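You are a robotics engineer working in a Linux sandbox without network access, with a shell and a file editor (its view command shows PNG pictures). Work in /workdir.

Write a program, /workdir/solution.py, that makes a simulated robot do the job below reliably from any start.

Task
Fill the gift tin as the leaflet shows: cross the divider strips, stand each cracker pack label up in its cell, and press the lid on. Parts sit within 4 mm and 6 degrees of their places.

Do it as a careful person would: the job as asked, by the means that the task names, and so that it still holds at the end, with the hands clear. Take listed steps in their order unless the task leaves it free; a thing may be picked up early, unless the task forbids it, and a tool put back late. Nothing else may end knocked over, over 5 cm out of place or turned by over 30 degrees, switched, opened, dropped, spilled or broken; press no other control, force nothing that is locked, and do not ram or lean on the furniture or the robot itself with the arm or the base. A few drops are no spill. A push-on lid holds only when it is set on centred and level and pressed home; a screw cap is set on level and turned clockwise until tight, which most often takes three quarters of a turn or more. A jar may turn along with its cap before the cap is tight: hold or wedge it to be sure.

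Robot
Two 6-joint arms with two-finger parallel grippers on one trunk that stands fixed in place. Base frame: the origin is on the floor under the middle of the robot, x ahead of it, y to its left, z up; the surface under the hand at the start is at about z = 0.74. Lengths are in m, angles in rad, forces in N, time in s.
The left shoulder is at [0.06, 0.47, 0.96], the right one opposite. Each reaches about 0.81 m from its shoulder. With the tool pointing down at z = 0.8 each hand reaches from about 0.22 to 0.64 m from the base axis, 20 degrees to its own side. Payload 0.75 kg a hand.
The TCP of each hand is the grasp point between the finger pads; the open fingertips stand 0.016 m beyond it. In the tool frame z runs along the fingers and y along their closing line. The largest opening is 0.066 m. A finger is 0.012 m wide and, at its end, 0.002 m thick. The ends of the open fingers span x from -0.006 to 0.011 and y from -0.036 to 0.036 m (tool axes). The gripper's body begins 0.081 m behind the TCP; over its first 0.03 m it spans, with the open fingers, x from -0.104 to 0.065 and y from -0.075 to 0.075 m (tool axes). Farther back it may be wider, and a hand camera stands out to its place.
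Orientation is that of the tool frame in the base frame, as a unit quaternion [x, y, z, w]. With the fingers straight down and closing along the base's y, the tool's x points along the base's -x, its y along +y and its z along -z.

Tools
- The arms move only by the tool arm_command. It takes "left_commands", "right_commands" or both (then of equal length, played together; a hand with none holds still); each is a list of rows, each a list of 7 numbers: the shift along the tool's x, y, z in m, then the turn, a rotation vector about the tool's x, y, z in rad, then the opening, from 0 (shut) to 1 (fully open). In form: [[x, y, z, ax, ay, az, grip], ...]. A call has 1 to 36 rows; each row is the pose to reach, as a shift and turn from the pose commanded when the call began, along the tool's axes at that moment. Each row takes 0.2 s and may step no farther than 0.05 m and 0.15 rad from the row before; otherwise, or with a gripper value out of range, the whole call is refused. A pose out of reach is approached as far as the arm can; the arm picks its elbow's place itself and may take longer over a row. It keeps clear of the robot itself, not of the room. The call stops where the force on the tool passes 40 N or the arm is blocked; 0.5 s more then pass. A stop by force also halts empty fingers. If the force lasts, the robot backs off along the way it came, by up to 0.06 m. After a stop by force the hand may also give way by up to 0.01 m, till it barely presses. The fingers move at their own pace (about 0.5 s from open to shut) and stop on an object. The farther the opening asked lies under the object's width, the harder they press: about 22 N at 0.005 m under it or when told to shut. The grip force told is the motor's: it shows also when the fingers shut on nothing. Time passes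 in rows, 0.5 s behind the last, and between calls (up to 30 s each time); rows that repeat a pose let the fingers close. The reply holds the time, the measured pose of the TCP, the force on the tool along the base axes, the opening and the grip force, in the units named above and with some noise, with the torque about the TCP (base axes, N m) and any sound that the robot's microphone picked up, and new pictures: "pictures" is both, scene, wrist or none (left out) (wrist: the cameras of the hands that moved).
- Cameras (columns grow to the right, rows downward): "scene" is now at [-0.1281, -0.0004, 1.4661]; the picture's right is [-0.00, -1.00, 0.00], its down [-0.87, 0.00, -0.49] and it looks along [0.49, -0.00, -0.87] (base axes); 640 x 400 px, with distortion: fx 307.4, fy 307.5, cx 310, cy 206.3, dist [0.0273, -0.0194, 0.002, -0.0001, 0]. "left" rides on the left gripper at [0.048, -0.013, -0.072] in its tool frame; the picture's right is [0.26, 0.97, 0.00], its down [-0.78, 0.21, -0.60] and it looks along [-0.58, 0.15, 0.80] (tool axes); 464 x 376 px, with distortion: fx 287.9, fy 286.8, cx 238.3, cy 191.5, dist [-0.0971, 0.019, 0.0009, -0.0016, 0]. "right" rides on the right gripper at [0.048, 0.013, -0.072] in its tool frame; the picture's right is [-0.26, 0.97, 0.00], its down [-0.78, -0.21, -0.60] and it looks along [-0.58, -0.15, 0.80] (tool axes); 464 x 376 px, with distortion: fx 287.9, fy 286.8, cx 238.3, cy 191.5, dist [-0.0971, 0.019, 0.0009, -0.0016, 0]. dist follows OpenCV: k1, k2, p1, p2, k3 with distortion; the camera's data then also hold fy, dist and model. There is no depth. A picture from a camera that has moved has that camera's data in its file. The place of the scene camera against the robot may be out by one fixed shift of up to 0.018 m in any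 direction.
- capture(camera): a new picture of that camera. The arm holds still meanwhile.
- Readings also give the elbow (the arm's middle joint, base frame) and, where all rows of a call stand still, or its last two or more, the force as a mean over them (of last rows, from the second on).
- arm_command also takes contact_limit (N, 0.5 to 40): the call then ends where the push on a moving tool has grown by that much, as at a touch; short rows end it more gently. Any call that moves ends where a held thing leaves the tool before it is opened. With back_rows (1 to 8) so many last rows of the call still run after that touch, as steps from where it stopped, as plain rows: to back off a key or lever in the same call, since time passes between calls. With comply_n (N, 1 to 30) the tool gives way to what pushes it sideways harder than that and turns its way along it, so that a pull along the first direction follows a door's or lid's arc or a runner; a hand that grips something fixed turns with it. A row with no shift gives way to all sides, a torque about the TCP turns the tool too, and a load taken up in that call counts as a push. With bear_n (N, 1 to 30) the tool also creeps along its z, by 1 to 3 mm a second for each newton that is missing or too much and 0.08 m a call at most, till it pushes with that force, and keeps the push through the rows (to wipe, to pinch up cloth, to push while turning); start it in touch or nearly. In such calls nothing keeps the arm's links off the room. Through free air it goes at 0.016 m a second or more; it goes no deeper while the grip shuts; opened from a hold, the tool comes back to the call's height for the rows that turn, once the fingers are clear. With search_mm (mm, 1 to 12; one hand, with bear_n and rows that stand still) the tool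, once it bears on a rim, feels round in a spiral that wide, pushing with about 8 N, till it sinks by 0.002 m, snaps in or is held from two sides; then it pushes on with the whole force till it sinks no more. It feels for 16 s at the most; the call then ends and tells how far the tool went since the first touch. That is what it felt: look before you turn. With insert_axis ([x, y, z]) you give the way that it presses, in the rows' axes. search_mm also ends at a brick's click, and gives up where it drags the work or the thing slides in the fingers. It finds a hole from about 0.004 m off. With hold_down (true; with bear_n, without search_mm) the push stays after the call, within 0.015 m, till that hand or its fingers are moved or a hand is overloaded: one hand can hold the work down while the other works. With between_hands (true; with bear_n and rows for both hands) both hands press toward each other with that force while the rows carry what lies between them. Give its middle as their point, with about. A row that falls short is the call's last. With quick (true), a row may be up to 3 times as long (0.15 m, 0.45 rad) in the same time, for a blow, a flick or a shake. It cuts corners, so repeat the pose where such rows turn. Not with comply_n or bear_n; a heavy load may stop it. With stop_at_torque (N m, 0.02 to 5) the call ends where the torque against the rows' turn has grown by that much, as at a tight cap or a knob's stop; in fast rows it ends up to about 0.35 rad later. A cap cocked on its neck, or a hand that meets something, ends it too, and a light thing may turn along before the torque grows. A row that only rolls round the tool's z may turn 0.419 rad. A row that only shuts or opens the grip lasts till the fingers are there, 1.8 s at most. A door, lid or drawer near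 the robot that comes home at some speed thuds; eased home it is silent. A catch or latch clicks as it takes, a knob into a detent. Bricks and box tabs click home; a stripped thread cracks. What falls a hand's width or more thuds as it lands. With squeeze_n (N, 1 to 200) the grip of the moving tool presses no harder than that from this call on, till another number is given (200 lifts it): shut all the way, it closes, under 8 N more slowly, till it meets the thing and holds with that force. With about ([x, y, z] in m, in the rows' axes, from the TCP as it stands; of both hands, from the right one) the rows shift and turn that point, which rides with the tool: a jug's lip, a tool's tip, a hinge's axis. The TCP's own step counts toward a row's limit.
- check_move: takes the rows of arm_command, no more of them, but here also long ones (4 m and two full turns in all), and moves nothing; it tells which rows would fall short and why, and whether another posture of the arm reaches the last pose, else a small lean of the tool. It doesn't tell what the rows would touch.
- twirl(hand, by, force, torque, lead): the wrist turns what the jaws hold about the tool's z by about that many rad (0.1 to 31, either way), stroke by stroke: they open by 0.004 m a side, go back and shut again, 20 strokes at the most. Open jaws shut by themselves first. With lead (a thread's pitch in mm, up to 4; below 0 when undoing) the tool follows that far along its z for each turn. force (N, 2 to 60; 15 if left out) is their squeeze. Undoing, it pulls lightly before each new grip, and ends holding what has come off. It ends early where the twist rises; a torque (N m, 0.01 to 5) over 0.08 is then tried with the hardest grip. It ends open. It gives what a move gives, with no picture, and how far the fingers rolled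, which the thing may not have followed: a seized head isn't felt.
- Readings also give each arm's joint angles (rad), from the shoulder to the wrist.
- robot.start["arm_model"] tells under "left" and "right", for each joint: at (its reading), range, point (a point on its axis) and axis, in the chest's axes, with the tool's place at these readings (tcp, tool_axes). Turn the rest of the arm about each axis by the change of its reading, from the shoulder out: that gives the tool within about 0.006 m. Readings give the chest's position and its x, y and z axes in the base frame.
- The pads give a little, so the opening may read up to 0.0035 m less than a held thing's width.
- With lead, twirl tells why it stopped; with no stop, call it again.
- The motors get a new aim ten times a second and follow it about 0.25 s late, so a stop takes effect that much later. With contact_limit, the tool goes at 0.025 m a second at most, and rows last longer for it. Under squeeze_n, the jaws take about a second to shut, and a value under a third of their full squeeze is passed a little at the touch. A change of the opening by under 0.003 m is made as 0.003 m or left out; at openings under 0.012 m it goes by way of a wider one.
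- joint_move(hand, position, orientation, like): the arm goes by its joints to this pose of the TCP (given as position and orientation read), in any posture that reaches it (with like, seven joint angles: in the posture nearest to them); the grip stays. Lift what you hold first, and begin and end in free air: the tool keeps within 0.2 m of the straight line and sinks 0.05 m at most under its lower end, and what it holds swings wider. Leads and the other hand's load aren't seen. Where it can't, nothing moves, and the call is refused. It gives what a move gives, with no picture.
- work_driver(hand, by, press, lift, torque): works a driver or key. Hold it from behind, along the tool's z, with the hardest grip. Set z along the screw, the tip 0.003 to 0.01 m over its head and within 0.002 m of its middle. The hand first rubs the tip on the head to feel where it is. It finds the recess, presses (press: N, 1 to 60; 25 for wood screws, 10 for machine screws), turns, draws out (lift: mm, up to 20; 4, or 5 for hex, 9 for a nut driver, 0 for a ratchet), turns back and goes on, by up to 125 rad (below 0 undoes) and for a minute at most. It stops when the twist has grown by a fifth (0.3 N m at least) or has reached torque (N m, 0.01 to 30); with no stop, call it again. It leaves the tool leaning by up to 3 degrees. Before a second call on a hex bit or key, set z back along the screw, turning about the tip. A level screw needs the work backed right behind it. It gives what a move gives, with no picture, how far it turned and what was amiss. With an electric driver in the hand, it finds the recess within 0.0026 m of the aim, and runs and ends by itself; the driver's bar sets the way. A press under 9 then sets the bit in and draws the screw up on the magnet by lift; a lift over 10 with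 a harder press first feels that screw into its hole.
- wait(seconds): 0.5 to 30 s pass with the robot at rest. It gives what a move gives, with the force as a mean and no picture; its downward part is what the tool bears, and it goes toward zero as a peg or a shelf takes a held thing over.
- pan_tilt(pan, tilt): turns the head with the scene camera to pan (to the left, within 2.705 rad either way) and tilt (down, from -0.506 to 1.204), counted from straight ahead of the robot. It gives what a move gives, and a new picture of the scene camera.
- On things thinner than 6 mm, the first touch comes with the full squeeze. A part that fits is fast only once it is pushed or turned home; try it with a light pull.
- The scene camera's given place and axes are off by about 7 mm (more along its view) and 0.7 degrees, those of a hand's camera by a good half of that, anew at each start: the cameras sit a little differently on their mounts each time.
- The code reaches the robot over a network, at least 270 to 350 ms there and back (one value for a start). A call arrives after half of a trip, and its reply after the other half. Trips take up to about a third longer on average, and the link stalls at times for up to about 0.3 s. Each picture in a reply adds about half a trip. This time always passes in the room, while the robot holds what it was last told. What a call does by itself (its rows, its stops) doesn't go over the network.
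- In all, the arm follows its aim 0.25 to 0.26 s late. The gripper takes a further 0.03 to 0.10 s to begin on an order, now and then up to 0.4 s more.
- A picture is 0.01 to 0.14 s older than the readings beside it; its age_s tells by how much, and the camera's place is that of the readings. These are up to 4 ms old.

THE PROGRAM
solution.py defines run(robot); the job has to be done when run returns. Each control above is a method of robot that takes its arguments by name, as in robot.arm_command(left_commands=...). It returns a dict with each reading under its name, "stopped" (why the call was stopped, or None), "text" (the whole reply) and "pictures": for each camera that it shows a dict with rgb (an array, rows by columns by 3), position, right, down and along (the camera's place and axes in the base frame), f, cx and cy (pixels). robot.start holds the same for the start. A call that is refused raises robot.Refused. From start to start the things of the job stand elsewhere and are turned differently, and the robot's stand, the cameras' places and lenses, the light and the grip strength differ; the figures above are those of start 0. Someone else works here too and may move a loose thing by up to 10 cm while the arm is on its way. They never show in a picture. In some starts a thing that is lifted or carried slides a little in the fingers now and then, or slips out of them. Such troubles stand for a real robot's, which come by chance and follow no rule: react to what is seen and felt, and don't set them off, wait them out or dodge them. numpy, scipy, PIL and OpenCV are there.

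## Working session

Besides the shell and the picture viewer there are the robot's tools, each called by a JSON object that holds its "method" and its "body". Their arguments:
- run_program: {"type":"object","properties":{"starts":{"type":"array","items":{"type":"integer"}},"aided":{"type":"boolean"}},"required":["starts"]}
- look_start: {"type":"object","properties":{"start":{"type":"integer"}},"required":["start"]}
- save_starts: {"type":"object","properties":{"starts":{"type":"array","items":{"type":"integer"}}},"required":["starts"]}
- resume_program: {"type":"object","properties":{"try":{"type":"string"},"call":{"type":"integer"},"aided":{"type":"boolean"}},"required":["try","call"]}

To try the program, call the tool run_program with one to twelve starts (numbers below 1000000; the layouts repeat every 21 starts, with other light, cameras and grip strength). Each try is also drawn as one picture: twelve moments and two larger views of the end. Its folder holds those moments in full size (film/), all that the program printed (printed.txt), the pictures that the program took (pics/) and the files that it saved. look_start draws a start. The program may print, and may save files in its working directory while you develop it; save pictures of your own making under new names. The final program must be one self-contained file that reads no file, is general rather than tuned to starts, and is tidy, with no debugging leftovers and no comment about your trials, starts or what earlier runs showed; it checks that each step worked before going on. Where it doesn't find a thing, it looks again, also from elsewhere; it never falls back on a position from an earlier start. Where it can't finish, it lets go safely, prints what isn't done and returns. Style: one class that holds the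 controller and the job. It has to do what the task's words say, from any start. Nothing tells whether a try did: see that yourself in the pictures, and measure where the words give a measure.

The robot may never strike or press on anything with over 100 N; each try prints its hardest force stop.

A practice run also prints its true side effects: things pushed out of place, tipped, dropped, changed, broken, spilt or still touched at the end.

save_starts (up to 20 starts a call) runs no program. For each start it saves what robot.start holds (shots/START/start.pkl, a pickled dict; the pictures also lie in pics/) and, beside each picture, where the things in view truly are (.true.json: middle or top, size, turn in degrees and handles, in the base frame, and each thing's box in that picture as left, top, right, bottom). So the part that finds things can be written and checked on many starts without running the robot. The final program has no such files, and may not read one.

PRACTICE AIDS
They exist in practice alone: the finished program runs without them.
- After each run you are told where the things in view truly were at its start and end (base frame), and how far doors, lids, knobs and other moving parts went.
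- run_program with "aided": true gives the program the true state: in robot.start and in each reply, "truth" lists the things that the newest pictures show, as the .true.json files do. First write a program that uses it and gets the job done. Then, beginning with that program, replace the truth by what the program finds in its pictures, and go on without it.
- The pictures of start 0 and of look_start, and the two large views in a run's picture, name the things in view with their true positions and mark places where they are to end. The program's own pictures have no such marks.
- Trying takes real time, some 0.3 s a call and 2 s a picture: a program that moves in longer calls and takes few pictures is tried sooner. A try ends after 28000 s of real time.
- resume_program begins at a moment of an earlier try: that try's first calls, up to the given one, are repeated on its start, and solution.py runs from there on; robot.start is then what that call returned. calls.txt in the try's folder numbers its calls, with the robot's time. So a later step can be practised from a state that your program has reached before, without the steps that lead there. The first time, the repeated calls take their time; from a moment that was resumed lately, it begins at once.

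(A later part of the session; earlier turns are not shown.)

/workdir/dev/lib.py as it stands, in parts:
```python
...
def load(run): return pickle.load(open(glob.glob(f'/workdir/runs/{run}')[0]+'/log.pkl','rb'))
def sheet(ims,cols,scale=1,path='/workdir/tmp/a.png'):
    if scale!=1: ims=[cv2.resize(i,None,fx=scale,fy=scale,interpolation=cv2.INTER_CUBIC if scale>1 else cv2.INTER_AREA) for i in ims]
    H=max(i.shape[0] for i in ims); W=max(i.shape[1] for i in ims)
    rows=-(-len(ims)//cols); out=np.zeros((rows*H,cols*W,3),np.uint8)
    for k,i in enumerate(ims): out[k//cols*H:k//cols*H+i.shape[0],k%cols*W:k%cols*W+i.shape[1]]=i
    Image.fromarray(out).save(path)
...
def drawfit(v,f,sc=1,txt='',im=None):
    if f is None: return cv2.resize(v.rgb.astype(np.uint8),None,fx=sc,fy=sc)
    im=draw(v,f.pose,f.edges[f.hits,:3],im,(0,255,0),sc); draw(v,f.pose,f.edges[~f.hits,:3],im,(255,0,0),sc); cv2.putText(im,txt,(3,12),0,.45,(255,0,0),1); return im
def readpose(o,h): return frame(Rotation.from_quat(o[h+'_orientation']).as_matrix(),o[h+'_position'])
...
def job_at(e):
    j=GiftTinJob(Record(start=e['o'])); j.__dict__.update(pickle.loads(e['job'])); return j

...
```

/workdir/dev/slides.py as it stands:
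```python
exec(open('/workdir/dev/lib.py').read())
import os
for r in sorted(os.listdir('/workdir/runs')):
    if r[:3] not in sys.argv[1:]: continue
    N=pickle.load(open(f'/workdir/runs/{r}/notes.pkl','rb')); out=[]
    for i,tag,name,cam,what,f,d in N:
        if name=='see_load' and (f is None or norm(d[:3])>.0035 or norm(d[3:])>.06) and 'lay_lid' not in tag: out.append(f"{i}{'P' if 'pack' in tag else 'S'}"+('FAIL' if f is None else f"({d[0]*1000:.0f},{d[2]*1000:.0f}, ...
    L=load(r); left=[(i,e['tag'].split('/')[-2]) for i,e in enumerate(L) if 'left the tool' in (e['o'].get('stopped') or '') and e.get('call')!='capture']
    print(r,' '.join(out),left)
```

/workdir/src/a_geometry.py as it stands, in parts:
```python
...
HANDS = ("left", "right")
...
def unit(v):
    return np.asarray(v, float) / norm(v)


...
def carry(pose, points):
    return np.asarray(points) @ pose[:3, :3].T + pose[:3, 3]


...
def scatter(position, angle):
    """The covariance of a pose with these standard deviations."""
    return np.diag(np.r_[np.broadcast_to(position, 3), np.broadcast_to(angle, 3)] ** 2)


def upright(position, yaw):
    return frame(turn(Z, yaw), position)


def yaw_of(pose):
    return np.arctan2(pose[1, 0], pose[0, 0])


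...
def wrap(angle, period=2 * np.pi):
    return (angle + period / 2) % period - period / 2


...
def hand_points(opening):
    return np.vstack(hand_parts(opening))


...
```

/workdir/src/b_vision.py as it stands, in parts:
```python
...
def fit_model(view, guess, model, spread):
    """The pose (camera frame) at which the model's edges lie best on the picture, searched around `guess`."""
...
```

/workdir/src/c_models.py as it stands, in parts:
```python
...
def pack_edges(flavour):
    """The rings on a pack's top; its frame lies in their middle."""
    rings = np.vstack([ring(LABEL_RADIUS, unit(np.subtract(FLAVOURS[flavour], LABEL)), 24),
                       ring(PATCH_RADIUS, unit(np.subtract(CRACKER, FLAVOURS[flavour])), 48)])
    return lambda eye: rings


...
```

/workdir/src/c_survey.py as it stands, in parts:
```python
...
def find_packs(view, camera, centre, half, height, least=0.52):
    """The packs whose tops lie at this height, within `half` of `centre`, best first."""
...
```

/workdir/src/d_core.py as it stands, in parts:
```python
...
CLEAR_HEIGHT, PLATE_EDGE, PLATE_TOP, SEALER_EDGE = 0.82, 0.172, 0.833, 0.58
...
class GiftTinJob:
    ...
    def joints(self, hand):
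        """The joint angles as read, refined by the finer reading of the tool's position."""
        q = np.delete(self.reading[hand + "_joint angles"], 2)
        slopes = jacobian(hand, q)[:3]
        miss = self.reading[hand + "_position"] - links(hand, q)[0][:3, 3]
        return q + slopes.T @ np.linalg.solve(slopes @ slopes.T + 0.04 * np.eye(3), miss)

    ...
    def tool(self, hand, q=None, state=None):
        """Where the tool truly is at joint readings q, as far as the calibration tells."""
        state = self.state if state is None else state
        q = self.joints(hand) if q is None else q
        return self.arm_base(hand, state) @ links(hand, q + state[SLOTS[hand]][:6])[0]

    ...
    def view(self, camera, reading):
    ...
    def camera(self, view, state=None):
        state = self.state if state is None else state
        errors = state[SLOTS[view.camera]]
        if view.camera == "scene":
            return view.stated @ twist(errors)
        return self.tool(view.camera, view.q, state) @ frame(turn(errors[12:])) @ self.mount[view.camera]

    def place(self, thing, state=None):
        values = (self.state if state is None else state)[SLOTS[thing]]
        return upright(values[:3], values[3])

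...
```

```bash
cd /workdir; cat > tmp/snd.py <<'EOF'
import pickle,glob,collections,re
C=collections.Counter()
for d in sorted(glob.glob('runs/03*')):
    try: L=pickle.load(open(d+'/log.pkl','rb'))
    except Exception as e: continue
    for e in L:
        for l in (e['o'].get('text') or '').split('\n'):
            if any(w in l for w in('sound','heard','snap','thud','click')): C[(e['tag'],l[:140])]+=1
for k,v in C.most_common(): print(v,k)
EOF
python3 tmp/snd.py; cat dev/vv.py dev/pi.py dev/mv.py dev/lids.py; cat runs/033_start10/printed.txt runs/033_start18/printed.txt runs/033_start36/printed.txt | cut -c1-200
```

```text
17 ('next_step/press_lid/lean', 'heard: snap')
1 ('next_step/press_lid/glide', 'heard: snap')
1 ('withdraw_both/withdraw/squeeze', 'heard: thud, thud')
# vv.py cols scale RUN:call[,call] ...
exec(open('/workdir/dev/lib.py').read())
ims=[]
for a in sys.argv[3:]:
    r,cs=a.split(':'); L=load(r); off=L[0].get('offset',0)
    for c in cs.split(','):
        for cam,p in L[int(c)-off]['o']['pictures'].items():
            im=p['rgb'].copy(); cv2.putText(im,f'{r} {c} {cam}',(3,12),0,0.4,(255,0,0),1); ims.append(im)
sheet(ims,int(sys.argv[1]),float(sys.argv[2]))
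# pi.py RUN call...: picture indices near these calls
exec(open('/workdir/dev/lib.py').read())
L=load(sys.argv[1]); n=0; lo,hi=int(sys.argv[2]),int(sys.argv[3])
for i,e in enumerate(L):
    for c in (e['o'].get('pictures') or {}):
        if lo<=i<=hi: print('pic',n,'call',i,c,e['tag'])
        n+=1
# mv.py RUN...: things whose true place jumped between pictures
exec(open('/workdir/dev/lib.py').read())
L=load(sys.argv[1]); lo,hi=int(sys.argv[2]),int(sys.argv[3]); h=sys.argv[4] if len(sys.argv)>4 else 'left'
last=None
for i in range(1,hi+1):
    e=L[i]; o=e['o']; s=''
    if o.get('pictures') and o.get('truth'):
        if last is None: last=list(L[0]['o']['truth'])
        for t in o['truth']:
            if not any(u['name']==t['name'] and norm(np.subtract(u['centre'],t['centre']))<.003 for u in last):
                s+=f" [{t['name'][:7]} {t['centre']} yaw{t.get('yaw')} tilt{t.get('tilt')}]"; last.append(t)
    if i>=lo:
        j=job_at(e); print(i,e['tag'][-24:],e['call'][:4],np.round(j.tool(h)[:3,3]*1000),o[h+'_opening'],np.round(o[h+'_force']),s[:400])
# lids.py RUN...: true lid pose in the tin's frame at each picture of the lid steps
exec(open('/workdir/dev/lib.py').read())
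for run in sys.argv[1:]:
    L=load(run); out=[]; T=None
    for i,e in enumerate(L):
        if not e['o'].get('pictures'): continue
        tr=e['o'].get('truth') or []
        t=[t for t in tr if 'gift' in t['name']]
        if t: T=upright(t[0]['centre'],wrap(np.radians(t[0]['yaw']),np.pi/2))
        l=[t for t in tr if 'tin lid' in t['name']]
        if l and T is not None and ('lay_lid' in e['tag'] or 'cover' in e['tag'] or 'press' in e['tag']):
            p=carry(inv(T),l[0]['centre'])*1000
            if norm(p[:2])<50 and p[2]<75: out.append(f"{i}:({p[0]:.0f},{p[1]:.0f},{p[2]:.0f}) y{np.degrees(wrap(np.radians(l[0]['yaw'])-yaw_of(T),np.pi/2)):.0f} t{l[0]['tilt']}")
    print(run,' | '.join(out[:7]),'rubs',sum(e['tag'].endswith('rub') for e in L),[(int(e['o']['left_force'][2]),'snap' in e['o']['text']) for e in L if e['tag'].endswith('lean')][:9])
@ 284 next_step/set_pack/take_pack: Looking again: a seaweed pack isn't where it was.
@ 408 set_pack/set_aside/take_pack: Looking again: a soy pack isn't where it was.
@ 428 set_pack/set_aside/take_pack: Looking again: a soy pack isn't where it was.
@ 450 set_pack/set_aside/take_pack: Looking again: a soy pack isn't where it was.
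@ 471 set_pack/set_aside/take_pack: Looking again: a soy pack isn't where it was.
@ 494 set_pack/set_aside/take_pack: Looking again: a soy pack isn't where it was.
@ 516 set_pack/set_aside/take_pack: Looking again: a soy pack isn't where it was.
@ 538 set_pack/set_aside/take_pack: Looking again: a soy pack isn't where it was.
Not done.
packs 8 worst [ 1.9 -1.   0. ]
calls 542 pics 119
@ 345 set_pack/set_aside/take_pack: Looking again: a soy pack isn't where it was.
@ 368 set_pack/set_aside/take_pack: Looking again: a soy pack isn't where it was.
@ 389 set_pack/set_aside/take_pack: Looking again: a soy pack isn't where it was.
@ 410 set_pack/set_aside/take_pack: Looking again: a soy pack isn't where it was.
@ 433 set_pack/set_aside/take_pack: Looking again: a soy pack isn't where it was.
@ 455 set_pack/set_aside/take_pack: Looking again: a soy pack isn't where it was.
@ 477 set_pack/set_aside/take_pack: Looking again: a soy pack isn't where it was.
@ 499 set_pack/set_aside/take_pack: Looking again: a soy pack isn't where it was.
Not done.
packs 8 worst [ 1.9 -1.   0. ]
calls 503 pics 115
@ 425 set_pack/set_aside/take_pack: Looking again: a soy pack isn't where it was.
@ 451 set_pack/set_aside/take_pack: Looking again: a soy pack isn't where it was.
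@ 474 set_pack/set_aside/take_pack: Looking again: a soy pack isn't where it was.
@ 495 set_pack/set_aside/take_pack: Looking again: a soy pack isn't where it was.
@ 519 set_pack/set_aside/take_pack: Looking again: a soy pack isn't where it was.
@ 541 set_pack/set_aside/take_pack: Looking again: a soy pack isn't where it was.
@ 564 set_pack/set_aside/take_pack: Looking again: a soy pack isn't where it was.
@ 588 set_pack/set_aside/take_pack: Looking again: a soy pack isn't where it was.
Not done.
packs 8 worst [ 1.9 -1.   0. ]
calls 591 pics 126
```

```bash
cd /workdir; cat > tmp/t1.py <<'EOF'
exec(open('/workdir/dev/lib.py').read())
ims=[]
for run,lo,hi in (('033_start10',395,408),('033_start18',330,345),('033_start36',412,425)):
    L=load(run)
    for i in range(lo,hi+1):
        e=L[i]
        for c,p in (e['o'].get('pictures') or {}).items():
            if c=='scene': continue
            j=job_at(e); j.reading=e['o']; v=j.view(c,e['o'])
            pk=min([p for p in j.packs if p.flavour=='soy'],key=lambda p:norm(p.top-j.tool(c)[:3,3]))
            f=find_packs(v,j.camera(v),pk.top,.025,pk.top[2],0.2)
            guess=inv(j.camera(v))@upright(pk.top,0)
            fit=fit_model(v,guess,pack_edges('soy'),scatter([.004,.004,.002],[.015,.015,.001]))
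            tr=[t for t in e['o']['truth'] if 'soy' in t['name']]; tr=min(tr,key=lambda t:norm(np.subtract(t['centre'],pk.top)))
            print(run,i,e['tag'],'elev',np.degrees(np.arcsin(unit(j.camera(v)[:3,3]-pk.top)[2])).round(),[(x.flavour,round(x.score,2)) for x in f],fit and (round(fit.share,2),fit.hits.sum(),((j.camera(v)@fit.pose)[:3,3]-pk.top)*1000),'true-believed',(np.array(tr['centre'])-pk.top)*1000)
            ims.append(drawfit(v,fit,1,f'{run} {i}'))
sheet(ims,3,1)
EOF
python3 tmp/t1.py
```

```text
033_start10 402 next_step/set_pack/lower_pack elev 28.0 [] None true-believed [ -6.5  -4.5 -27. ]
033_start10 406 set_pack/set_aside/take_pack elev 28.0 [('soy', 0.84)] (np.float64(0.98), np.int64(63), array([-1.44, -1.  ,  1.25])) true-believed [ -6.5  -4.5 -27. ]
033_start10 408 set_pack/set_aside/take_pack elev 15.0 [('shrimp', 0.44)] (np.float64(0.67), np.int64(48), array([-0.87,  0.49,  1.4 ])) true-believed [ -5.61  -3.25 -27.  ]
033_start18 333 set_pack/lower_pack/check_pack elev 18.0 [] None true-believed [ -6.    6.5 -27. ]
033_start18 341 next_step/set_pack/lower_pack elev 20.0 [] None true-believed [ -6.    6.5 -27. ]
033_start18 343 set_pack/set_aside/take_pack elev 27.0 [('soy', 0.8)] (np.float64(1.0), np.int64(72), array([-0.3 , -0.08,  1.  ])) true-believed [ -6.    6.5 -27. ]
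033_start18 345 set_pack/set_aside/take_pack elev 12.0 [('shrimp', 0.48)] (np.float64(0.78), np.int64(56), array([-0.3 ,  0.13,  1.14])) true-believed [ -6.26   6.73 -27.  ]
033_start36 417 next_step/set_pack/lower_pack elev 23.0 [] None true-believed [ -5.   14.5 -27. ]
033_start36 420 set_pack/set_aside/take_pack elev 37.0 [('soy', 0.48)] (np.float64(1.0), np.int64(46), array([3.  , 3.91, 1.  ])) true-believed [ -5.   14.5 -27. ]
033_start36 422 set_pack/set_aside/take_pack elev 50.0 [('soy', 0.84)] (np.float64(1.0), np.int64(72), array([3.62, 5.2 , 0.5 ])) true-believed [ -5.   14.5 -27. ]
033_start36 425 set_pack/set_aside/take_pack elev 23.0 [('soy', 0.47)] (np.float64(0.99), np.int64(71), array([-0.78, -1.3 ,  0.89])) true-believed [ -8.94   9.16 -27.  ]
```

View /workdir/tmp/a.png

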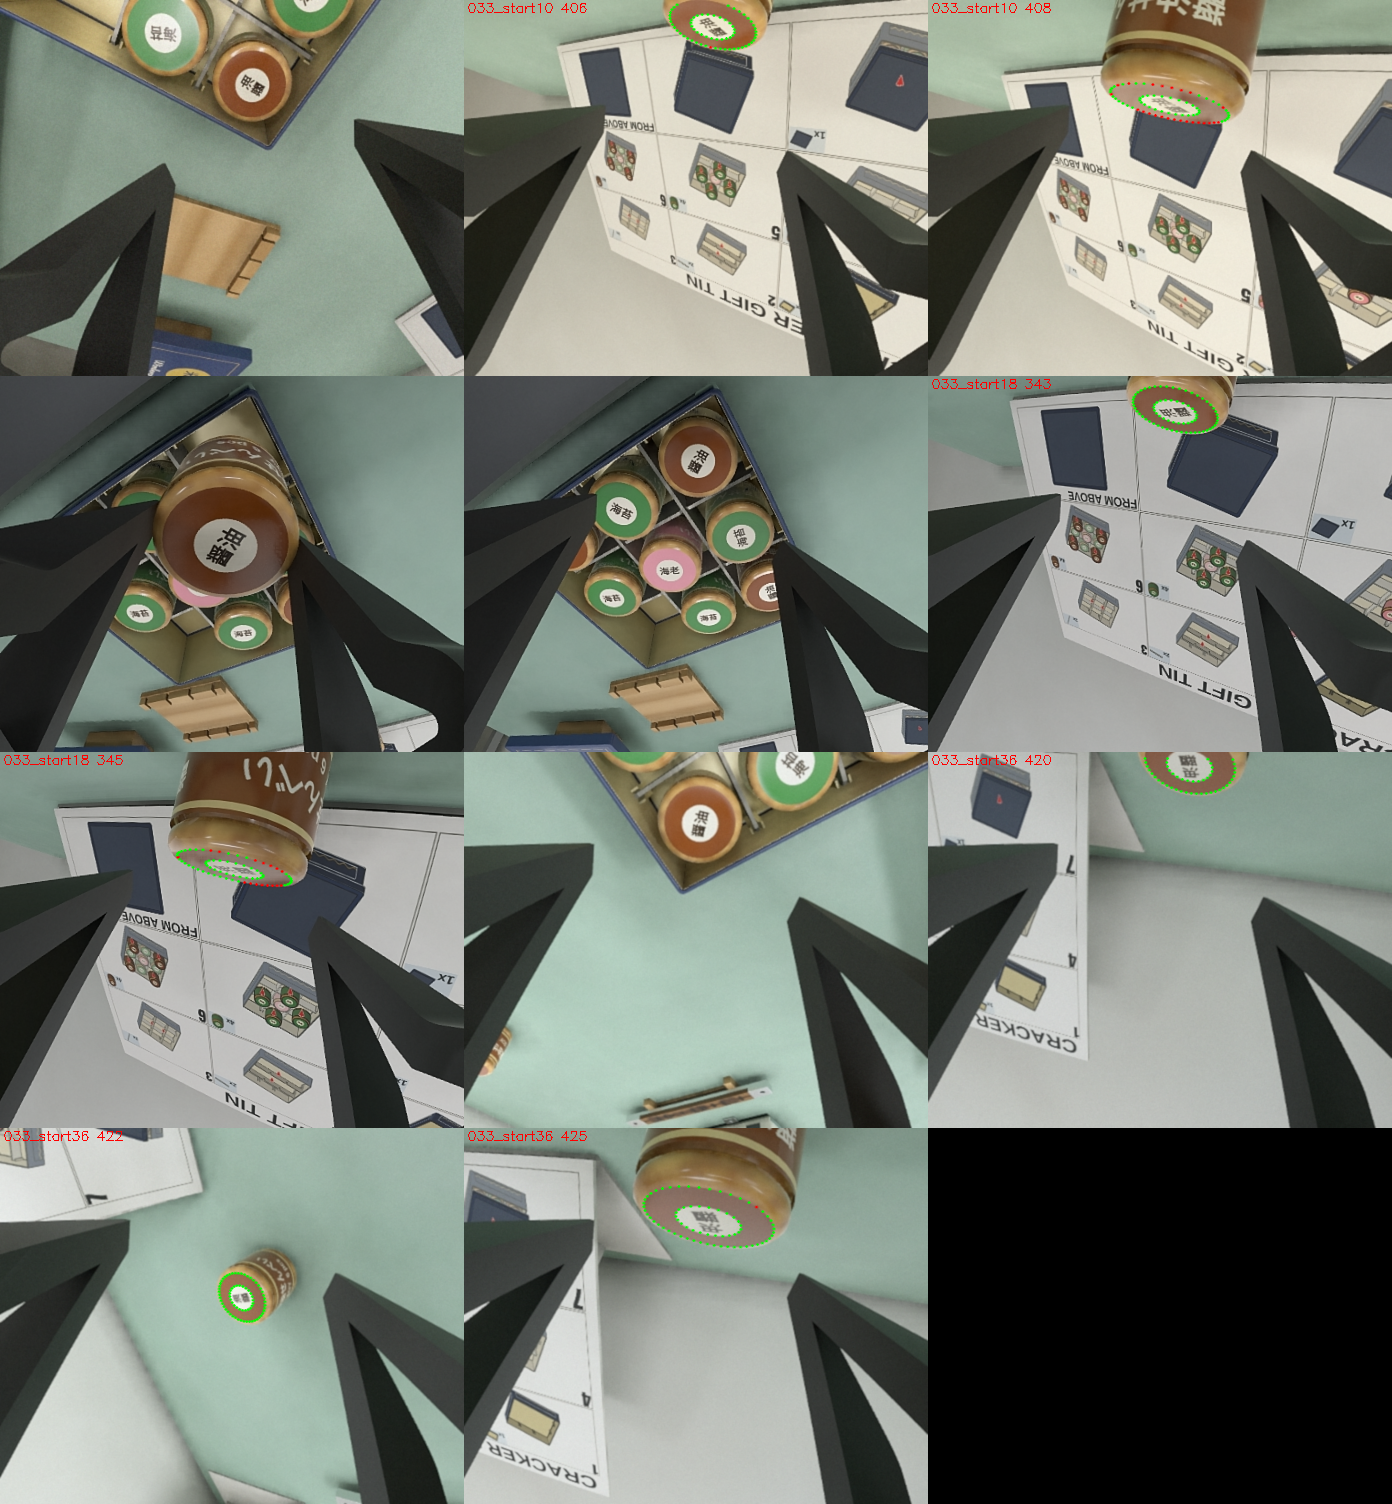

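```bash
cd /workdir; cat > tmp/t2.py <<'EOF'
exec(open('/workdir/dev/lib.py').read())
for d in sorted(glob.glob('runs/03[0-3]*')):
    L=pickle.load(open(d+'/log.pkl','rb')); out=[]
    for i,e in enumerate(L):
        if ('take_lid' in e['tag'] or 'lay_lid' in e['tag']) and e['call']=='arm_command' and e['o']['right_opening']<0.024:
            out.append(f"{e['o']['right_opening']*1000:.1f}"); last=e
            if len(out)==1: first=i
    if out:
        j=job_at(L[first+1]); T=j.tool('right'); lid=j.place('lid')
        print(d[5:],first,'F',L[first]['o']['right_grasp_force'],'pitch',np.arcsin(-T[2,2]).round(2),'slant',wrap(np.arctan2(T[1,2],T[0,2])-yaw_of(lid),np.pi/2).round(2),'q5',j.joints('right')[4].round(1),' '.join(out[:9]))
EOF
python3 tmp/t2.py; python3 dev/slides.py 031 033 2>&1 | tail -40
```

```text
030_start0 457 F 21.6 pitch 0.3 slant -0.01 q5 1.4 19.0 16.7 16.3 16.3 16.3 16.3 16.3 16.3 16.3
030_start1 392 F 31.2 pitch 0.3 slant -0.0 q5 1.6 19.1 16.6 16.2 16.2 16.1 16.1 16.1 16.1 16.1
030_start2 402 F 29.8 pitch 0.3 slant 0.6 q5 1.2 18.7 16.5 16.5 16.5 16.5 16.5 16.5 16.5 16.5
030_start3 437 F 32.6 pitch 0.45 slant -0.0 q5 -1.3 20.8 17.6 16.2 16.2 16.2 16.2 16.2 16.2 16.2
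030_start7 443 F 29.7 pitch 0.3 slant 0.6 q5 1.2 19.1 16.6 16.3 16.3 16.3 16.3 16.3 16.3 16.3
031_start11 494 F 32.7 pitch 0.29 slant 0.01 q5 -1.2 18.4 16.6 16.2 16.2 16.2 16.2 16.2 16.2 16.2
031_start12 452 F 19.6 pitch 0.3 slant -0.0 q5 -1.1 18.9 16.8 16.5 16.5 16.5 16.5 16.5 16.5 16.5
031_start14 459 F 21.0 pitch 0.3 slant 0.6 q5 1.3 19.2 16.6 16.3 16.3 16.3 16.3 16.3 16.3 16.3
031_start15 668 F 21.4 pitch 0.3 slant 0.0 q5 1.5 18.9 16.6 16.3 16.3 16.3 16.3 16.3 16.3 16.3
031_start16 489 F 33.0 pitch 0.3 slant -0.0 q5 1.1 18.6 16.5 16.2 16.2 16.2 16.2 16.2 16.2 16.2
031_start8 486 F 33.3 pitch 0.3 slant -0.0 q5 1.6 18.6 16.6 16.0 16.0 16.0 16.0 16.0 16.0 16.0
031_start9 439 F 33.0 pitch 0.3 slant 0.0 q5 -1.3 18.6 16.5 16.2 16.2 16.2 16.2 16.2 16.2 16.2
033_start17 469 F 29.9 pitch 0.3 slant -0.0 q5 1.8 18.2 16.4 16.1 16.1 16.1 16.1 16.1 16.1 16.1
033_start19 428 F 33.0 pitch 0.3 slant -0.01 q5 1.4 18.2 16.4 16.0 16.0 16.0 16.0 16.0 16.0 16.0
033_start20 460 F 33.3 pitch 0.29 slant 0.01 q5 -1.2 18.7 16.3 16.0 16.0 16.0 16.0 16.0 16.0 16.0
033_start25 503 F 33.2 pitch 0.29 slant 0.0 q5 1.6 18.5 16.5 16.0 16.0 16.0 16.0 16.0 16.0 16.0
033_start27 443 F 32.6 pitch 0.3 slant -0.3 q5 1.3 19.1 16.8 16.2 16.2 16.2 16.2 16.2 16.2 16.2
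033_start34 434 F 23.9 pitch 0.3 slant 0.0 q5 1.5 19.0 16.7 16.3 16.3 16.3 16.3 16.3 16.3 16.3
033_start47 428 F 33.1 pitch 0.29 slant -0.3 q5 1.7 19.5 15.9 13.2
031_start10 88S(-1,-5,-0°) 290P(0,-4,-0°) []
031_start11 175S(-4,0,0°) []
031_start12 96S(-2,-4,0°) 158S(-4,-2,1°) 356P(0,-4,-1°) []
031_start14 158S(-4,-3,-0°) [(245, 'lower_pack')]
031_start15 283S(-5,-2,0°) 319S(-8,-0,-0°) 353S(-9,1,-0°) 398S(-4,-1,0°) []
031_start16  []
031_start8 90S(-4,0,-0°) []
031_start9 90S(-4,-1,0°) 167S(-5,-3,-0°) []
033_start10  []
033_start17  [(324, 'take_pack')]
033_start18 58S(-6,1,-0°) 94S(-4,0,-1°) 161S(-4,-0,-1°) []
033_start19 137S(-4,-2,-0°) 405P(-0,-7,0°) [(341, 'take_pack')]
033_start20 98S(-4,-0,-0°) 164S(-4,0,-0°) 196S(-4,0,-0°) []
033_start25  []
033_start27  []
033_start34 73SFAIL 73SFAIL 74SFAIL 74SFAIL 94S(3,1,3°) []
033_start36 97S(-4,2,-0°) []
033_start47 125S(-5,1,-0°) []
```

```bash
cd /workdir; python3 dev/mv.py 033_start47 418 440 right; python3 - <<'EOF'
exec(open('/workdir/dev/lib.py').read())
L=load('033_start47')
for i in (0,422,423,424,425,431,432,433,434,435,436):
    if L[i]['o'].get('pictures'):
        print(i,[(t['name'],t['centre'],t.get('size'),t.get('yaw'),t.get('tilt')) for t in L[i]['o']['truth'] if 'lid' in t['name'] or 'block' in t['name']])
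for i in range(425,432): print(i,L[i]['o']['text'][:900].replace('\n',' | '))
EOF
```

```text
418 lower_pack/let_go/glide arm_ [ 300. -470. 1052.] 0.066 [ 0. -0. -0.] 
419 step/set_pack/lower_pack capt [ 300. -470. 1052.] 0.066 [ 0. -0. -0.]  [soy cra [0.354, 0.068, 0.771] yaw124.0 tilt0]
420 next_step/park/swing arm_ [ 300. -470. 1052.] 0.066 [-0.  0.  0.] 
421 park/swing/jump join [ 300. -470. 1052.] 0.066 [ 0.  0. -0.] 
422 next_step/take_lid/swing arm_ [ 354. -390.  953.] 0.066 [-4. -2. -2.] 
423 next_step/take_lid capt [ 354. -390.  953.] 0.066 [-4. -2. -2.] 
424 next_step/take_lid/swing arm_ [ 444. -505.  887.] 0.066 [ 6. -3. -3.] 
425 next_step/take_lid capt [ 444. -505.  887.] 0.066 [ 6. -3. -3.] 
426 next_step/take_lid/glide arm_ [ 446. -499.  805.] 0.045 [ 4. -1. -4.] 
427 next_step/take_lid/glide arm_ [ 440. -474.  798.] 0.045 [ 1. -1. -2.] 
428 take_lid/grasp/squeeze arm_ [ 440. -474.  800.] 0.0195 [-3.  1.  1.] 
429 next_step/take_lid/glide arm_ [ 440. -472.  830.] 0.0159 [ 2. -0. -1.] 
430 next_step/take_lid/glide arm_ [ 439. -472.  895.] 0.0132 [-1. -1. -2.] 
431 next_step/lay_lid capt [ 439. -472.  895.] 0.0132 [-1. -1. -2.]  [tin lid [0.399, -0.406, 0.842] yaw-59.0 tilt35]
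432 draw_both/withdraw/glide arm_ [ 440. -472.  942.] 0.0117 [ 2. -0. -3.] 
433 withdraw/park/swing arm_ [ 301. -471. 1050.] 0.0117 [ 1. -1. -2.] 
434 look_over capt [ 301. -471. 1050.] 0.0117 [ 1. -1. -2.]  [tin lid [0.275, -0.515, 0.974] yaw61.0 tilt118] [lid blo [0.4, -0.408, 0.77] yaw-63.0 tilt0]
435 spot/overviews/swing arm_ [ 301. -471. 1051.] 0.0117 [ 0. -1. -2.] 
436 look_over/spot/overviews capt [ 301. -471. 1051.] 0.0117 [ 0. -1. -2.] 
437 overviews/park/swing arm_ [ 301. -471. 1051.] 0.0117 [ 0.  0. -1.] 
438 spot/overviews/swing arm_ [ 302. -471. 1051.] 0.0117 [ 0.  0. -1.] 
439 look_over/spot/overviews capt [ 302. -471. 1051.] 0.0117 [ 0.  0. -1.] 
440 overviews/park/swing arm_ [ 302. -471. 1051.] 0.0117 [ 1.  0. -0.] 
0 [('tin lid', [0.392, -0.387, 0.794], [0.186, 0.186, 0.017], -61.0, 0)]
423 [('tin lid', [0.392, -0.387, 0.794], [0.186, 0.186, 0.017], -61.0, 0)]
425 [('tin lid', [0.392, -0.387, 0.794], [0.186, 0.186, 0.017], -61.0, 0)]
431 [('tin lid', [0.399, -0.406, 0.842], [0.186, 0.186, 0.017], -59.0, 35), ('lid block', [0.393, -0.388, 0.77], [0.09, 0.09, 0.06], -62.0, 0)]
434 [('tin lid', [0.275, -0.515, 0.974], [0.186, 0.186, 0.017], 61.0, 118), ('lid block', [0.4, -0.408, 0.77], [0.09, 0.09, 0.06], -63.0, 0)]
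436 [('tin lid', [0.276, -0.515, 0.974], [0.186, 0.186, 0.017], 62.0, 119), ('lid block', [0.4, -0.408, 0.77], [0.09, 0.09, 0.06], -63.0, 0)]
425 taken
426 time: 1314.0 | left_position: [0.2998, 0.4694, 1.05] | left_orientation: [-0.003, 1.0, 0.0, 0.001] | left_force: [1.6, 0.1, -0.4] | left_torque: [-0.02, -0.03, -0.01] | left_opening: 0.066 | left_grasp_force: 0.0 | left_joint angles: [0.002, -0.394, 0.0, 1.998, 0.0, 1.536, 0.007] | left_elbow: [0.0, 0.4701, 1.26] | right_position: [0.442, -0.4956, 0.8022] | right_orientation: [-0.094, 0.804, 0.584, -0.064] | right_force: [4.1, -1.2, -4.4] | right_torque: [-0.28, -0.07, -0.16] | right_opening: 0.045 | right_grasp_force: 0.1 | right_joint angles: [-0.461, 0.935, 0.0, 1.489, 0.841, 1.733, -1.037] | right_elbow: [0.3079, -0.5931, 1.0902] | right joints allow a turn about the tool's z of: [4.014, -1.92] | chest position: [0.0001, 0.0001, 0.9599] | chest axes: [[1.0, 0.0, 0.0], [0.0, 1.0, 0.0], [0.0, 0.0, 1.0]] | head pan, tilt: [0.0, 1.002]
427 time: 1317.8 | left_position: [0.2997, 0.4695, 1.05] | left_orientation: [-0.003, 1.0, 0.0, 0.001] | left_force: [2.0, -0.6, 0.4] | left_torque: [-0.02, -0.03, 0.03] | left_opening: 0.066 | left_grasp_force: 0.2 | left_joint angles: [0.002, -0.394, 0.0, 1.998, 0.0, 1.538, 0.007] | left_elbow: [0.0, 0.4701, 1.26] | right_position: [0.4356, -0.4712, 0.7952] | right_orientation: [-0.094, 0.804, 0.583, -0.064] | right_force: [0.9, -1.4, -2.4] | right_torque: [-0.26, -0.05, -0.04] | right_opening: 0.045 | right_grasp_force: 0.0 | right_joint angles: [-0.419, 0.92, 0.0, 1.566, 0.867, 1.676, -1.068] | right_elbow: [0.3111, -0.582, 1.0948] | right joints allow a turn about the tool's z of: [4.014, -1.92] | chest position: [0.0001, 0.0001, 0.9599] | chest axes: [[1.0, 0.0, 0.0], [0.0, 1.0, 0.0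], [0.0, 0.0, 1.0]] | head pan, tilt: [0.0, 1.002]
428 time: 1319.5 | left_position: [0.2997, 0.4695, 1.0499] | left_orientation: [-0.003, 1.0, 0.0, 0.001] | left_force: [0.9, -0.3, 1.0] | left_mean force: [1.25, -0.47, 0.48] | left_torque: [0.02, -0.04, 0.02] | left_opening: 0.066 | left_grasp_force: 0.0 | left_joint angles: [0.002, -0.394, 0.0, 1.998, 0.0, 1.538, 0.007] | left_elbow: [0.0, 0.4701, 1.26] | right_position: [0.4355, -0.4711, 0.797] | right_orientation: [-0.095, 0.801, 0.587, -0.063] | right_force: [-3.2, 1.2, 0.9] | right_mean force: [-1.25, 1.08, 0.03] | right_torque: [0.07, -0.04, -0.14] | right_opening: 0.0195 | right_grasp_force: 33.1 | right_joint angles: [-0.419, 0.92, 0.0, 1.566, 0.873, 1.682, -1.068] | right_elbow: [0.3111, -0.582, 1.0948] | right joints allow a turn about the tool's z of: [4.014, -1.92] | chest position: [0.0001, 0.0001, 0.9599] | chest axes: [[1.0, 0.0, 0.0], [0.0, 1.0, 0.0], [0.0, 0.0, 1.0]] | head pan, tilt: [0.0, 1.002]
429 time: 1323.0 | left_position: [0.2996, 0.4695, 1.0499] | left_orientation: [-0.003, 1.0, 0.0, 0.001] | left_force: [2.3, -0.7, 0.0] | left_torque: [0.03, -0.02, 0.05] | left_opening: 0.066 | left_grasp_force: 0.0 | left_joint angles: [0.002, -0.394, 0.0, 1.998, 0.0, 1.538, 0.007] | left_elbow: [0.0, 0.4701, 1.26] | right_position: [0.4363, -0.4691, 0.8269] | right_orientation: [-0.094, 0.799, 0.59, -0.063] | right_force: [2.1, -0.3, -0.8] | right_torque: [0.36, 0.08, 0.09] | right_opening: 0.0159 | right_grasp_force: 33.4 | right_joint angles: [-0.415, 0.843, 0.0, 1.593, 0.883, 1.716, -1.028] | right_elbow: [0.301, -0.5772, 1.1152] | right joints allow a turn about the tool's z of: [4.014, -1.92] | chest position: [0.0001, 0.0001, 0.9599] | chest axes: [[1.0, 0.0, 0.0], [0.0, 1.0, 0.0], [0.0, 0.0, 1.0]] |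 head pan, tilt: [0.0, 1.002]
430 time: 1327.1 | left_position: [0.2995, 0.4696, 1.0499] | left_orientation: [-0.003, 1.0, 0.0, 0.001] | left_force: [1.6, 0.4, 0.0] | left_torque: [0.01, 0.0, 0.01] | left_opening: 0.066 | left_grasp_force: 0.0 | left_joint angles: [0.0, -0.394, 0.0, 1.998, 0.0, 1.538, 0.007] | left_elbow: [-0.001, 0.47, 1.2599] | right_position: [0.4357, -0.4693, 0.8919] | right_orientation: [-0.092, 0.803, 0.586, -0.065] | right_force: [-0.9, -0.6, -1.5] | right_torque: [0.07, 0.14, 0.18] | right_opening: 0.0132 | right_grasp_force: 32.8 | right_joint angles: [-0.415, 0.684, 0.0, 1.627, 0.895, 1.789, -0.923] | right_elbow: [0.2761, -0.5652, 1.1551] | right joints allow a turn about the tool's z of: [3.84, -2.094] | chest position: [0.0001, 0.0001, 0.9599] | chest axes: [[1.0, 0.0, 0.0], [0.0, 1.0, 0.0], [0.0, 0.0, 1.0]] | head pan, tilt: [0.0, 1.002]
431 taken
```

```bash
cd /workdir; cat runs/033_start20/printed.txt | cut -c1-250; cat > tmp/t3.py <<'EOF'
exec(open('/workdir/dev/lib.py').read())
res=[]
for d in sorted(glob.glob('runs/03[1-3]*')):
    L=pickle.load(open(d+'/log.pkl','rb'))
    best=None
    for i,e in enumerate(L[1:],1):
        if e['call']!='arm_command': continue
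        o=e['o']
        for h in HANDS:
            if h+'_commands' not in e['k']: continue
            P=carry(readpose(o,h),hand_points(round(o[h+'_opening'],3)))
            g=np.hypot(np.maximum(P[:,0]-PLATE_EDGE,0),np.maximum(P[:,2]-PLATE_TOP,0)).min()
            if g<0.03: res.append((round(g*1000,1),d[5:],i,e['tag'],o['stopped']))
for r in sorted(res)[:25]: print(r)
EOF
python3 tmp/t3.py; python3 dev/lids.py 031_start{8,9,11,12,14,15,16} 033_start{17,19,20,25,27,34} | cut -c1-330
```

```text
!! 487 press_lid/nudge_lid/glide  ["left hand out of reach, approached as far as the arm can: row 8 (row 8: the arm would meet the robot's body; short by 0.006 m and 0.0 rad)"]
@ 487 press_lid/nudge_lid/glide: Looking again: the left arm was stopped.
The tin is filled and closed.
packs 9 worst [ 2.6 -1.   0. ]
calls 519 pics 89
(np.float64(4.7), '033_start20', 487, 'press_lid/nudge_lid/glide', None)
(np.float64(4.8), '033_start20', 488, 'withdraw_both/withdraw/squeeze', None)
(np.float64(10.0), '032_start9', 19, 'press_lid/nudge_lid/glide', None)
(np.float64(10.3), '032_start9', 22, 'press_lid/nudge_lid/glide', None)
(np.float64(10.9), '032_start9', 18, 'press_lid/nudge_lid/glide', None)
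(np.float64(10.9), '032_start9', 20, 'nudge_lid/glide/glide', None)
(np.float64(11.2), '031_start8', 455, 'lower_pack/let_go/squeeze', None)
(np.float64(12.2), '033_start34', 24, 'set_aside/take_pack/glide', None)
(np.float64(13.2), '031_start8', 454, 'set_pack/lower_pack/glide', None)
(np.float64(13.3), '031_start12', 389, 'lower_pack/let_go/squeeze', None)
(np.float64(13.9), '033_start27', 364, 'set_pack/take_pack/glide', None)
(np.float64(14.5), '033_start25', 26, 'set_aside/take_pack/glide', None)
(np.float64(14.6), '033_start34', 120, 'set_strip/work_down/glide', None)
(np.float64(14.6), '033_start34', 121, 'set_strip/let_go/squeeze', None)
(np.float64(14.7), '033_start10', 96, 'set_strip/work_down/glide', None)
(np.float64(14.7), '033_start10', 97, 'set_strip/let_go/squeeze', None)
(np.float64(14.8), '031_start12', 388, 'set_pack/lower_pack/glide', None)
(np.float64(15.6), '031_start14', 338, 'lower_pack/let_go/squeeze', None)
(np.float64(15.7), '033_start27', 452, 'next_step/lay_lid/glide', None)
(np.float64(15.9), '033_start25', 513, 'lay_lid/glide/glide', None)
(np.float64(16.1), '031_start14', 385, 'lower_pack/let_go/squeeze', None)
(np.float64(16.1), '033_start25', 514, 'lay_lid/glide/glide', None)
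(np.float64(16.2), '033_start18', 338, 'lower_pack/let_go/squeeze', None)
(np.float64(16.2), '033_start27', 455, 'lay_lid/glide/glide', None)
(np.float64(16.4), '033_start27', 454, 'lay_lid/glide/glide', None)
031_start8 499:(-1,4,56) y0 t7 | 509:(0,0,28) y0 t0 | 517:(0,0,28) y0 t0 rubs 0 [(10, True), (0, False)]
031_start9 451:(-1,4,59) y1 t7 | 462:(-3,-0,33) y1 t5 | 474:(-4,-1,33) y0 t5 | 479:(-4,-1,33) y0 t5 | 491:(-5,-0,33) y0 t5 | 496:(-5,-0,33) y0 t5 | 508:(-6,-1,33) y0 t5 rubs 24 []
031_start11 507:(-0,4,58) y0 t7 | 518:(1,1,33) y0 t4 | 528:(0,-1,28) y0 t0 rubs 1 [(11, True), (-1, False)]
031_start12 462:(-1,3,63) y1 t10 | 473:(0,4,33) y0 t5 | 485:(0,0,27) y0 t0 rubs 1 [(12, False), (17, False), (20, True), (-1, False)]
031_start14 471:(-1,4,57) y-0 t7 | 480:(-0,1,33) y-0 t4 | 493:(0,0,27) y1 t0 rubs 1 [(10, False), (16, False), (20, True), (-2, False)]
031_start15 681:(-2,5,57) y0 t7 | 695:(0,2,33) y0 t4 | 705:(0,0,27) y0 t0 rubs 0 [(9, False), (13, False), (20, True), (-1, False)]
031_start16 501:(-1,5,64) y0 t11 | 512:(-1,3,33) y0 t5 | 524:(-0,4,33) y0 t5 | 529:(-0,4,33) y0 t5 | 541:(0,-0,27) y0 t0 rubs 4 [(10, False), (16, False), (19, True), (-1, False)]
033_start17 480:(1,4,58) y0 t7 | 491:(3,0,33) y0 t5 | 502:(0,0,28) y1 t0 | 515:(0,0,28) y0 t0 rubs 0 [(12, True), (16, False), (19, False), (29, False), (0, False)]
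033_start19 440:(-1,4,59) y0 t7 | 451:(-0,2,33) y0 t4 | 460:(0,0,28) y0 t0 | 472:(0,0,27) y0 t0 rubs 0 [(9, False), (17, False), (22, True), (25, False), (-2, False)]
033_start20 472:(-2,4,58) y0 t7 | 484:(-1,1,33) y0 t4 | 495:(-1,1,33) y0 t4 | 504:(1,0,28) y-0 t0 | 516:(-0,0,27) y-0 t0 rubs 0 [(11, False), (16, False), (18, True), (30, False), (0, False)]
033_start25 517:(0,4,58) y0 t7 | 530:(0,0,28) y0 t0 | 541:(0,0,27) y0 t0 rubs 0 [(11, False), (16, False), (19, True), (28, False), (-1, False)]
033_start27 456:(0,4,58) y0 t7 | 466:(-1,2,33) y0 t4 | 474:(0,0,28) y0 t0 | 486:(0,0,27) y0 t0 rubs 0 [(11, False), (17, False), (21, True), (27, False), (-3, False)]
033_start34 445:(-0,4,58) y1 t7 | 457:(-1,-0,28) y0 t0 | 474:(0,-1,28) y0 t0 | 490:(0,-0,28) y0 t0 | 506:(0,-0,28) y0 t0 | 522:(0,-0,28) y0 t0 | 539:(-1,-0,28) y0 t0 rubs 0 [(7, False), (15, False), (19, False), (23, False), (31, False), (37, False), (-2, False), (12, False), (15, False)]
```

```bash
cd /workdir; cat > tmp/t4.py <<'EOF'
exec(open('/workdir/dev/lib.py').read())
for d in sorted(glob.glob('runs/0*')):
    try: L=pickle.load(open(d+'/log.pkl','rb'))
    except Exception: continue
    for i,e in enumerate(L):
        s=e['o'].get('stopped')
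        if s and e.get('call')!='capture' and ('left the' in s or 'slip' in s or 'held' in s):
            h='left' if 'left_commands' in e['k'] else 'right'
            g=next(k for k in range(i,0,-1) if 'grasp' in L[k]['tag'] or 'squeeze' in L[k]['tag'])
            print(d[5:],i,e['tag'],s[:90],'calls since grasp',i-g,'dt',round(e['o']['time']-L[g]['o']['time'],1),'moved',(np.array(e['o'][h+'_position'])-L[g]['o'][h+'_position'])*1000, 'thud' in e['o']['text'])
EOF
python3 tmp/t4.py
```

```text
029_start0 310 set_pack/take_pack/glide stopped in row 8 (left hand): the held thing left the tool; the commanded pose is now the  calls since grasp 1 dt 3.1 moved [-0.6  0.2 53.6] False
030_start0 22 set_aside/take_pack/glide stopped in row 11 (left hand): the held thing left the tool; the commanded pose is now the calls since grasp 1 dt 3.7 moved [ 0.   1.1 75. ] False
031_start14 245 set_pack/lower_pack/swing stopped in row 9 (left hand): the held thing left the tool; the commanded pose is now the  calls since grasp 2 dt 7.1 moved [-118.3  -53.1   82.5] False
033_start17 324 set_pack/take_pack/glide stopped in row 7 (right hand): the held thing left the tool; the commanded pose is now the calls since grasp 1 dt 3.3 moved [-0.1  0.1 45.3] False
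033_start19 341 set_pack/take_pack/glide stopped in row 7 (left hand): the held thing left the tool; the commanded pose is now the  calls since grasp 1 dt 3.1 moved [-0.8  1.  49.4] False
```

```bash
cd /workdir; for a in "029_start0 307 316 left" "030_start0 19 28 left" "031_start14 241 250 left" "033_start17 321 330 right" "033_start19 338 347 left"; do echo == $a; python3 dev/mv.py $a | cut -c1-260; done
```

```text
== 029_start0 307 316 left
307 set_pack/take_pack/glide arm_ [678. 296. 797.] 0.0659 [-1. -1. -3.] 
308 take_pack/glide/glide arm_ [679. 296. 799.] 0.0659 [ 1.  0. -3.] 
309 take_pack/grasp/squeeze arm_ [679. 296. 800.] 0.0481 [ 3. -1.  0.] 
310 set_pack/take_pack/glide arm_ [678. 296. 853.] 0.0106 [ 6. -3.  2.] 
311 aw_both/withdraw/squeeze arm_ [679. 296. 853.] 0.0226 [ 7. -1.  2.] 
312 withdraw/park/swing arm_ [ 294.  472. 1055.] 0.0659 [ 0.  0. -0.] 
313 look_over capt [ 294.  472. 1055.] 0.0659 [ 0.  0. -0.]  [seaweed [0.678, 0.29, 0.767] yaw52.0 tilt0]
314 ook_over/study_tin/swing arm_ [288.  20. 920.] 0.0659 [ 3. -6. -1.] 
315 look_over/study_tin capt [288.  20. 920.] 0.0659 [ 3. -6. -1.] 
316 ook_over/study_tin/swing arm_ [265.  88. 890.] 0.0659 [  7. -10.  -2.] 
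== 030_start0 19 28 left
19 et_aside/take_pack/glide arm_ [299.  79. 823.] 0.0659 [-2.  3. -1.] 
20 et_aside/take_pack/glide arm_ [298.  78. 800.] 0.0659 [-1.  3. -2.] 
21 take_pack/grasp/squeeze arm_ [298.  78. 800.] 0.0477 [-1.  3. -1.] 
22 et_aside/take_pack/glide arm_ [298.  79. 875.] 0.0133 [-1.  1. -1.] 
23 aw_both/withdraw/squeeze arm_ [298.  79. 875.] 0.0253 [-1.  1. -0.] 
24 withdraw/park/swing arm_ [ 296.  474. 1054.] 0.0659 [ 2. -1.  2.] 
25 park/swing/jump join [ 296.  474. 1054.] 0.0659 [-3.  1. -2.] 
26 look_over capt [ 296.  474. 1054.] 0.0659 [-3.  1. -2.] 
27 ook_over/study_tin/swing arm_ [495.  55. 907.] 0.0659 [ 4. -3.  0.] 
28 look_over/study_tin capt [495.  55. 907.] 0.0659 [ 4. -3.  0.] 
== 031_start14 241 250 left
241 _step/set_pack/take_pack capt [559.  79. 820.] 0.0659 [ 16. -15.  -2.] 
242 set_pack/take_pack/glide arm_ [559.  79. 800.] 0.0659 [ 4. -5. -1.] 
243 take_pack/grasp/squeeze arm_ [559.  80. 800.] 0.0477 [ 5. -5.  0.] 
244 set_pack/take_pack/glide arm_ [559.  79. 878.] 0.0477 [ 0. -0. -2.] 
245 et_pack/lower_pack/swing arm_ [441.  27. 882.] 0.0144 [0. 2. 0.] 
246 aw_both/withdraw/squeeze arm_ [440.  27. 881.] 0.0263 [-9. 11. -2.] 
247 withdraw/park/swing arm_ [ 295.  464. 1052.] 0.0659 [-3.  0. -3.] 
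248 park/swing/jump join [ 295.  464. 1050.] 0.0659 [-5.  1. -4.] 
249 look_over capt [ 295.  464. 1050.] 0.0659 [-5.  1. -4.]  [seaweed [0.486, 0.038, 0.767] yaw122.0 tilt0]
250 ook_over/study_tin/swing arm_ [295.  28. 909.] 0.0659 [-4.  6. -2.] 
== 033_start17 321 330 right
321 _step/set_pack/take_pack capt [ 310. -147.  821.] 0.0658 [-1.  0. -1.] 
322 set_pack/take_pack/glide arm_ [ 311. -148.  799.] 0.0658 [ 3.  4. -3.] 
323 take_pack/grasp/squeeze arm_ [ 311. -148.  799.] 0.0473 [ 4.  3. -1.] 
324 set_pack/take_pack/glide arm_ [ 311. -148.  844.] 0.008 [-3. -4. -1.] 
325 aw_both/withdraw/squeeze arm_ [ 310. -147.  845.] 0.0199 [-1.  0.  2.] 
326 draw_both/withdraw/glide arm_ [ 312. -144.  853.] 0.0199 [ 2.  4. -2.] 
327 withdraw/park/swing arm_ [ 304. -472. 1051.] 0.0658 [-1.  1.  0.] 
328 park/swing/jump join [ 304. -473. 1051.] 0.0658 [-5. -1. -4.] 
329 look_over capt [ 304. -473. 1051.] 0.0658 [-5. -1. -4.] 
330 ook_over/study_tin/swing arm_ [ 305. -473. 1052.] 0.0658 [-4. -0. -3.] 
== 033_start19 338 347 left
338 _step/set_pack/take_pack capt [554. 162. 819.] 0.0661 [-8.  5. -2.] 
339 set_pack/take_pack/glide arm_ [555. 161. 799.] 0.0661 [ 6. -4. -0.] 
340 take_pack/grasp/squeeze arm_ [555. 162. 799.] 0.0481 [ 8. -5.  0.] 
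341 set_pack/take_pack/glide arm_ [554. 163. 849.] 0.0272 [-12.   6.  -2.] 
342 aw_both/withdraw/squeeze arm_ [554. 163. 848.] 0.0391 [ 4. -2.  0.] 
343 withdraw/park/swing arm_ [ 306.  468. 1052.] 0.0661 [ 6. -0.  3.] 
344 park/swing/jump join [ 306.  468. 1049.] 0.0661 [-6.  0. -6.] 
345 look_over capt [ 306.  468. 1049.] 0.0661 [-6.  0. -6.] 
346 ook_over/study_tin/swing arm_ [292.  20. 913.] 0.0661 [-1.  0. -2.] 
347 look_over/study_tin capt [292.  20. 913.] 0.0661 [-1.  0. -2.] 
```

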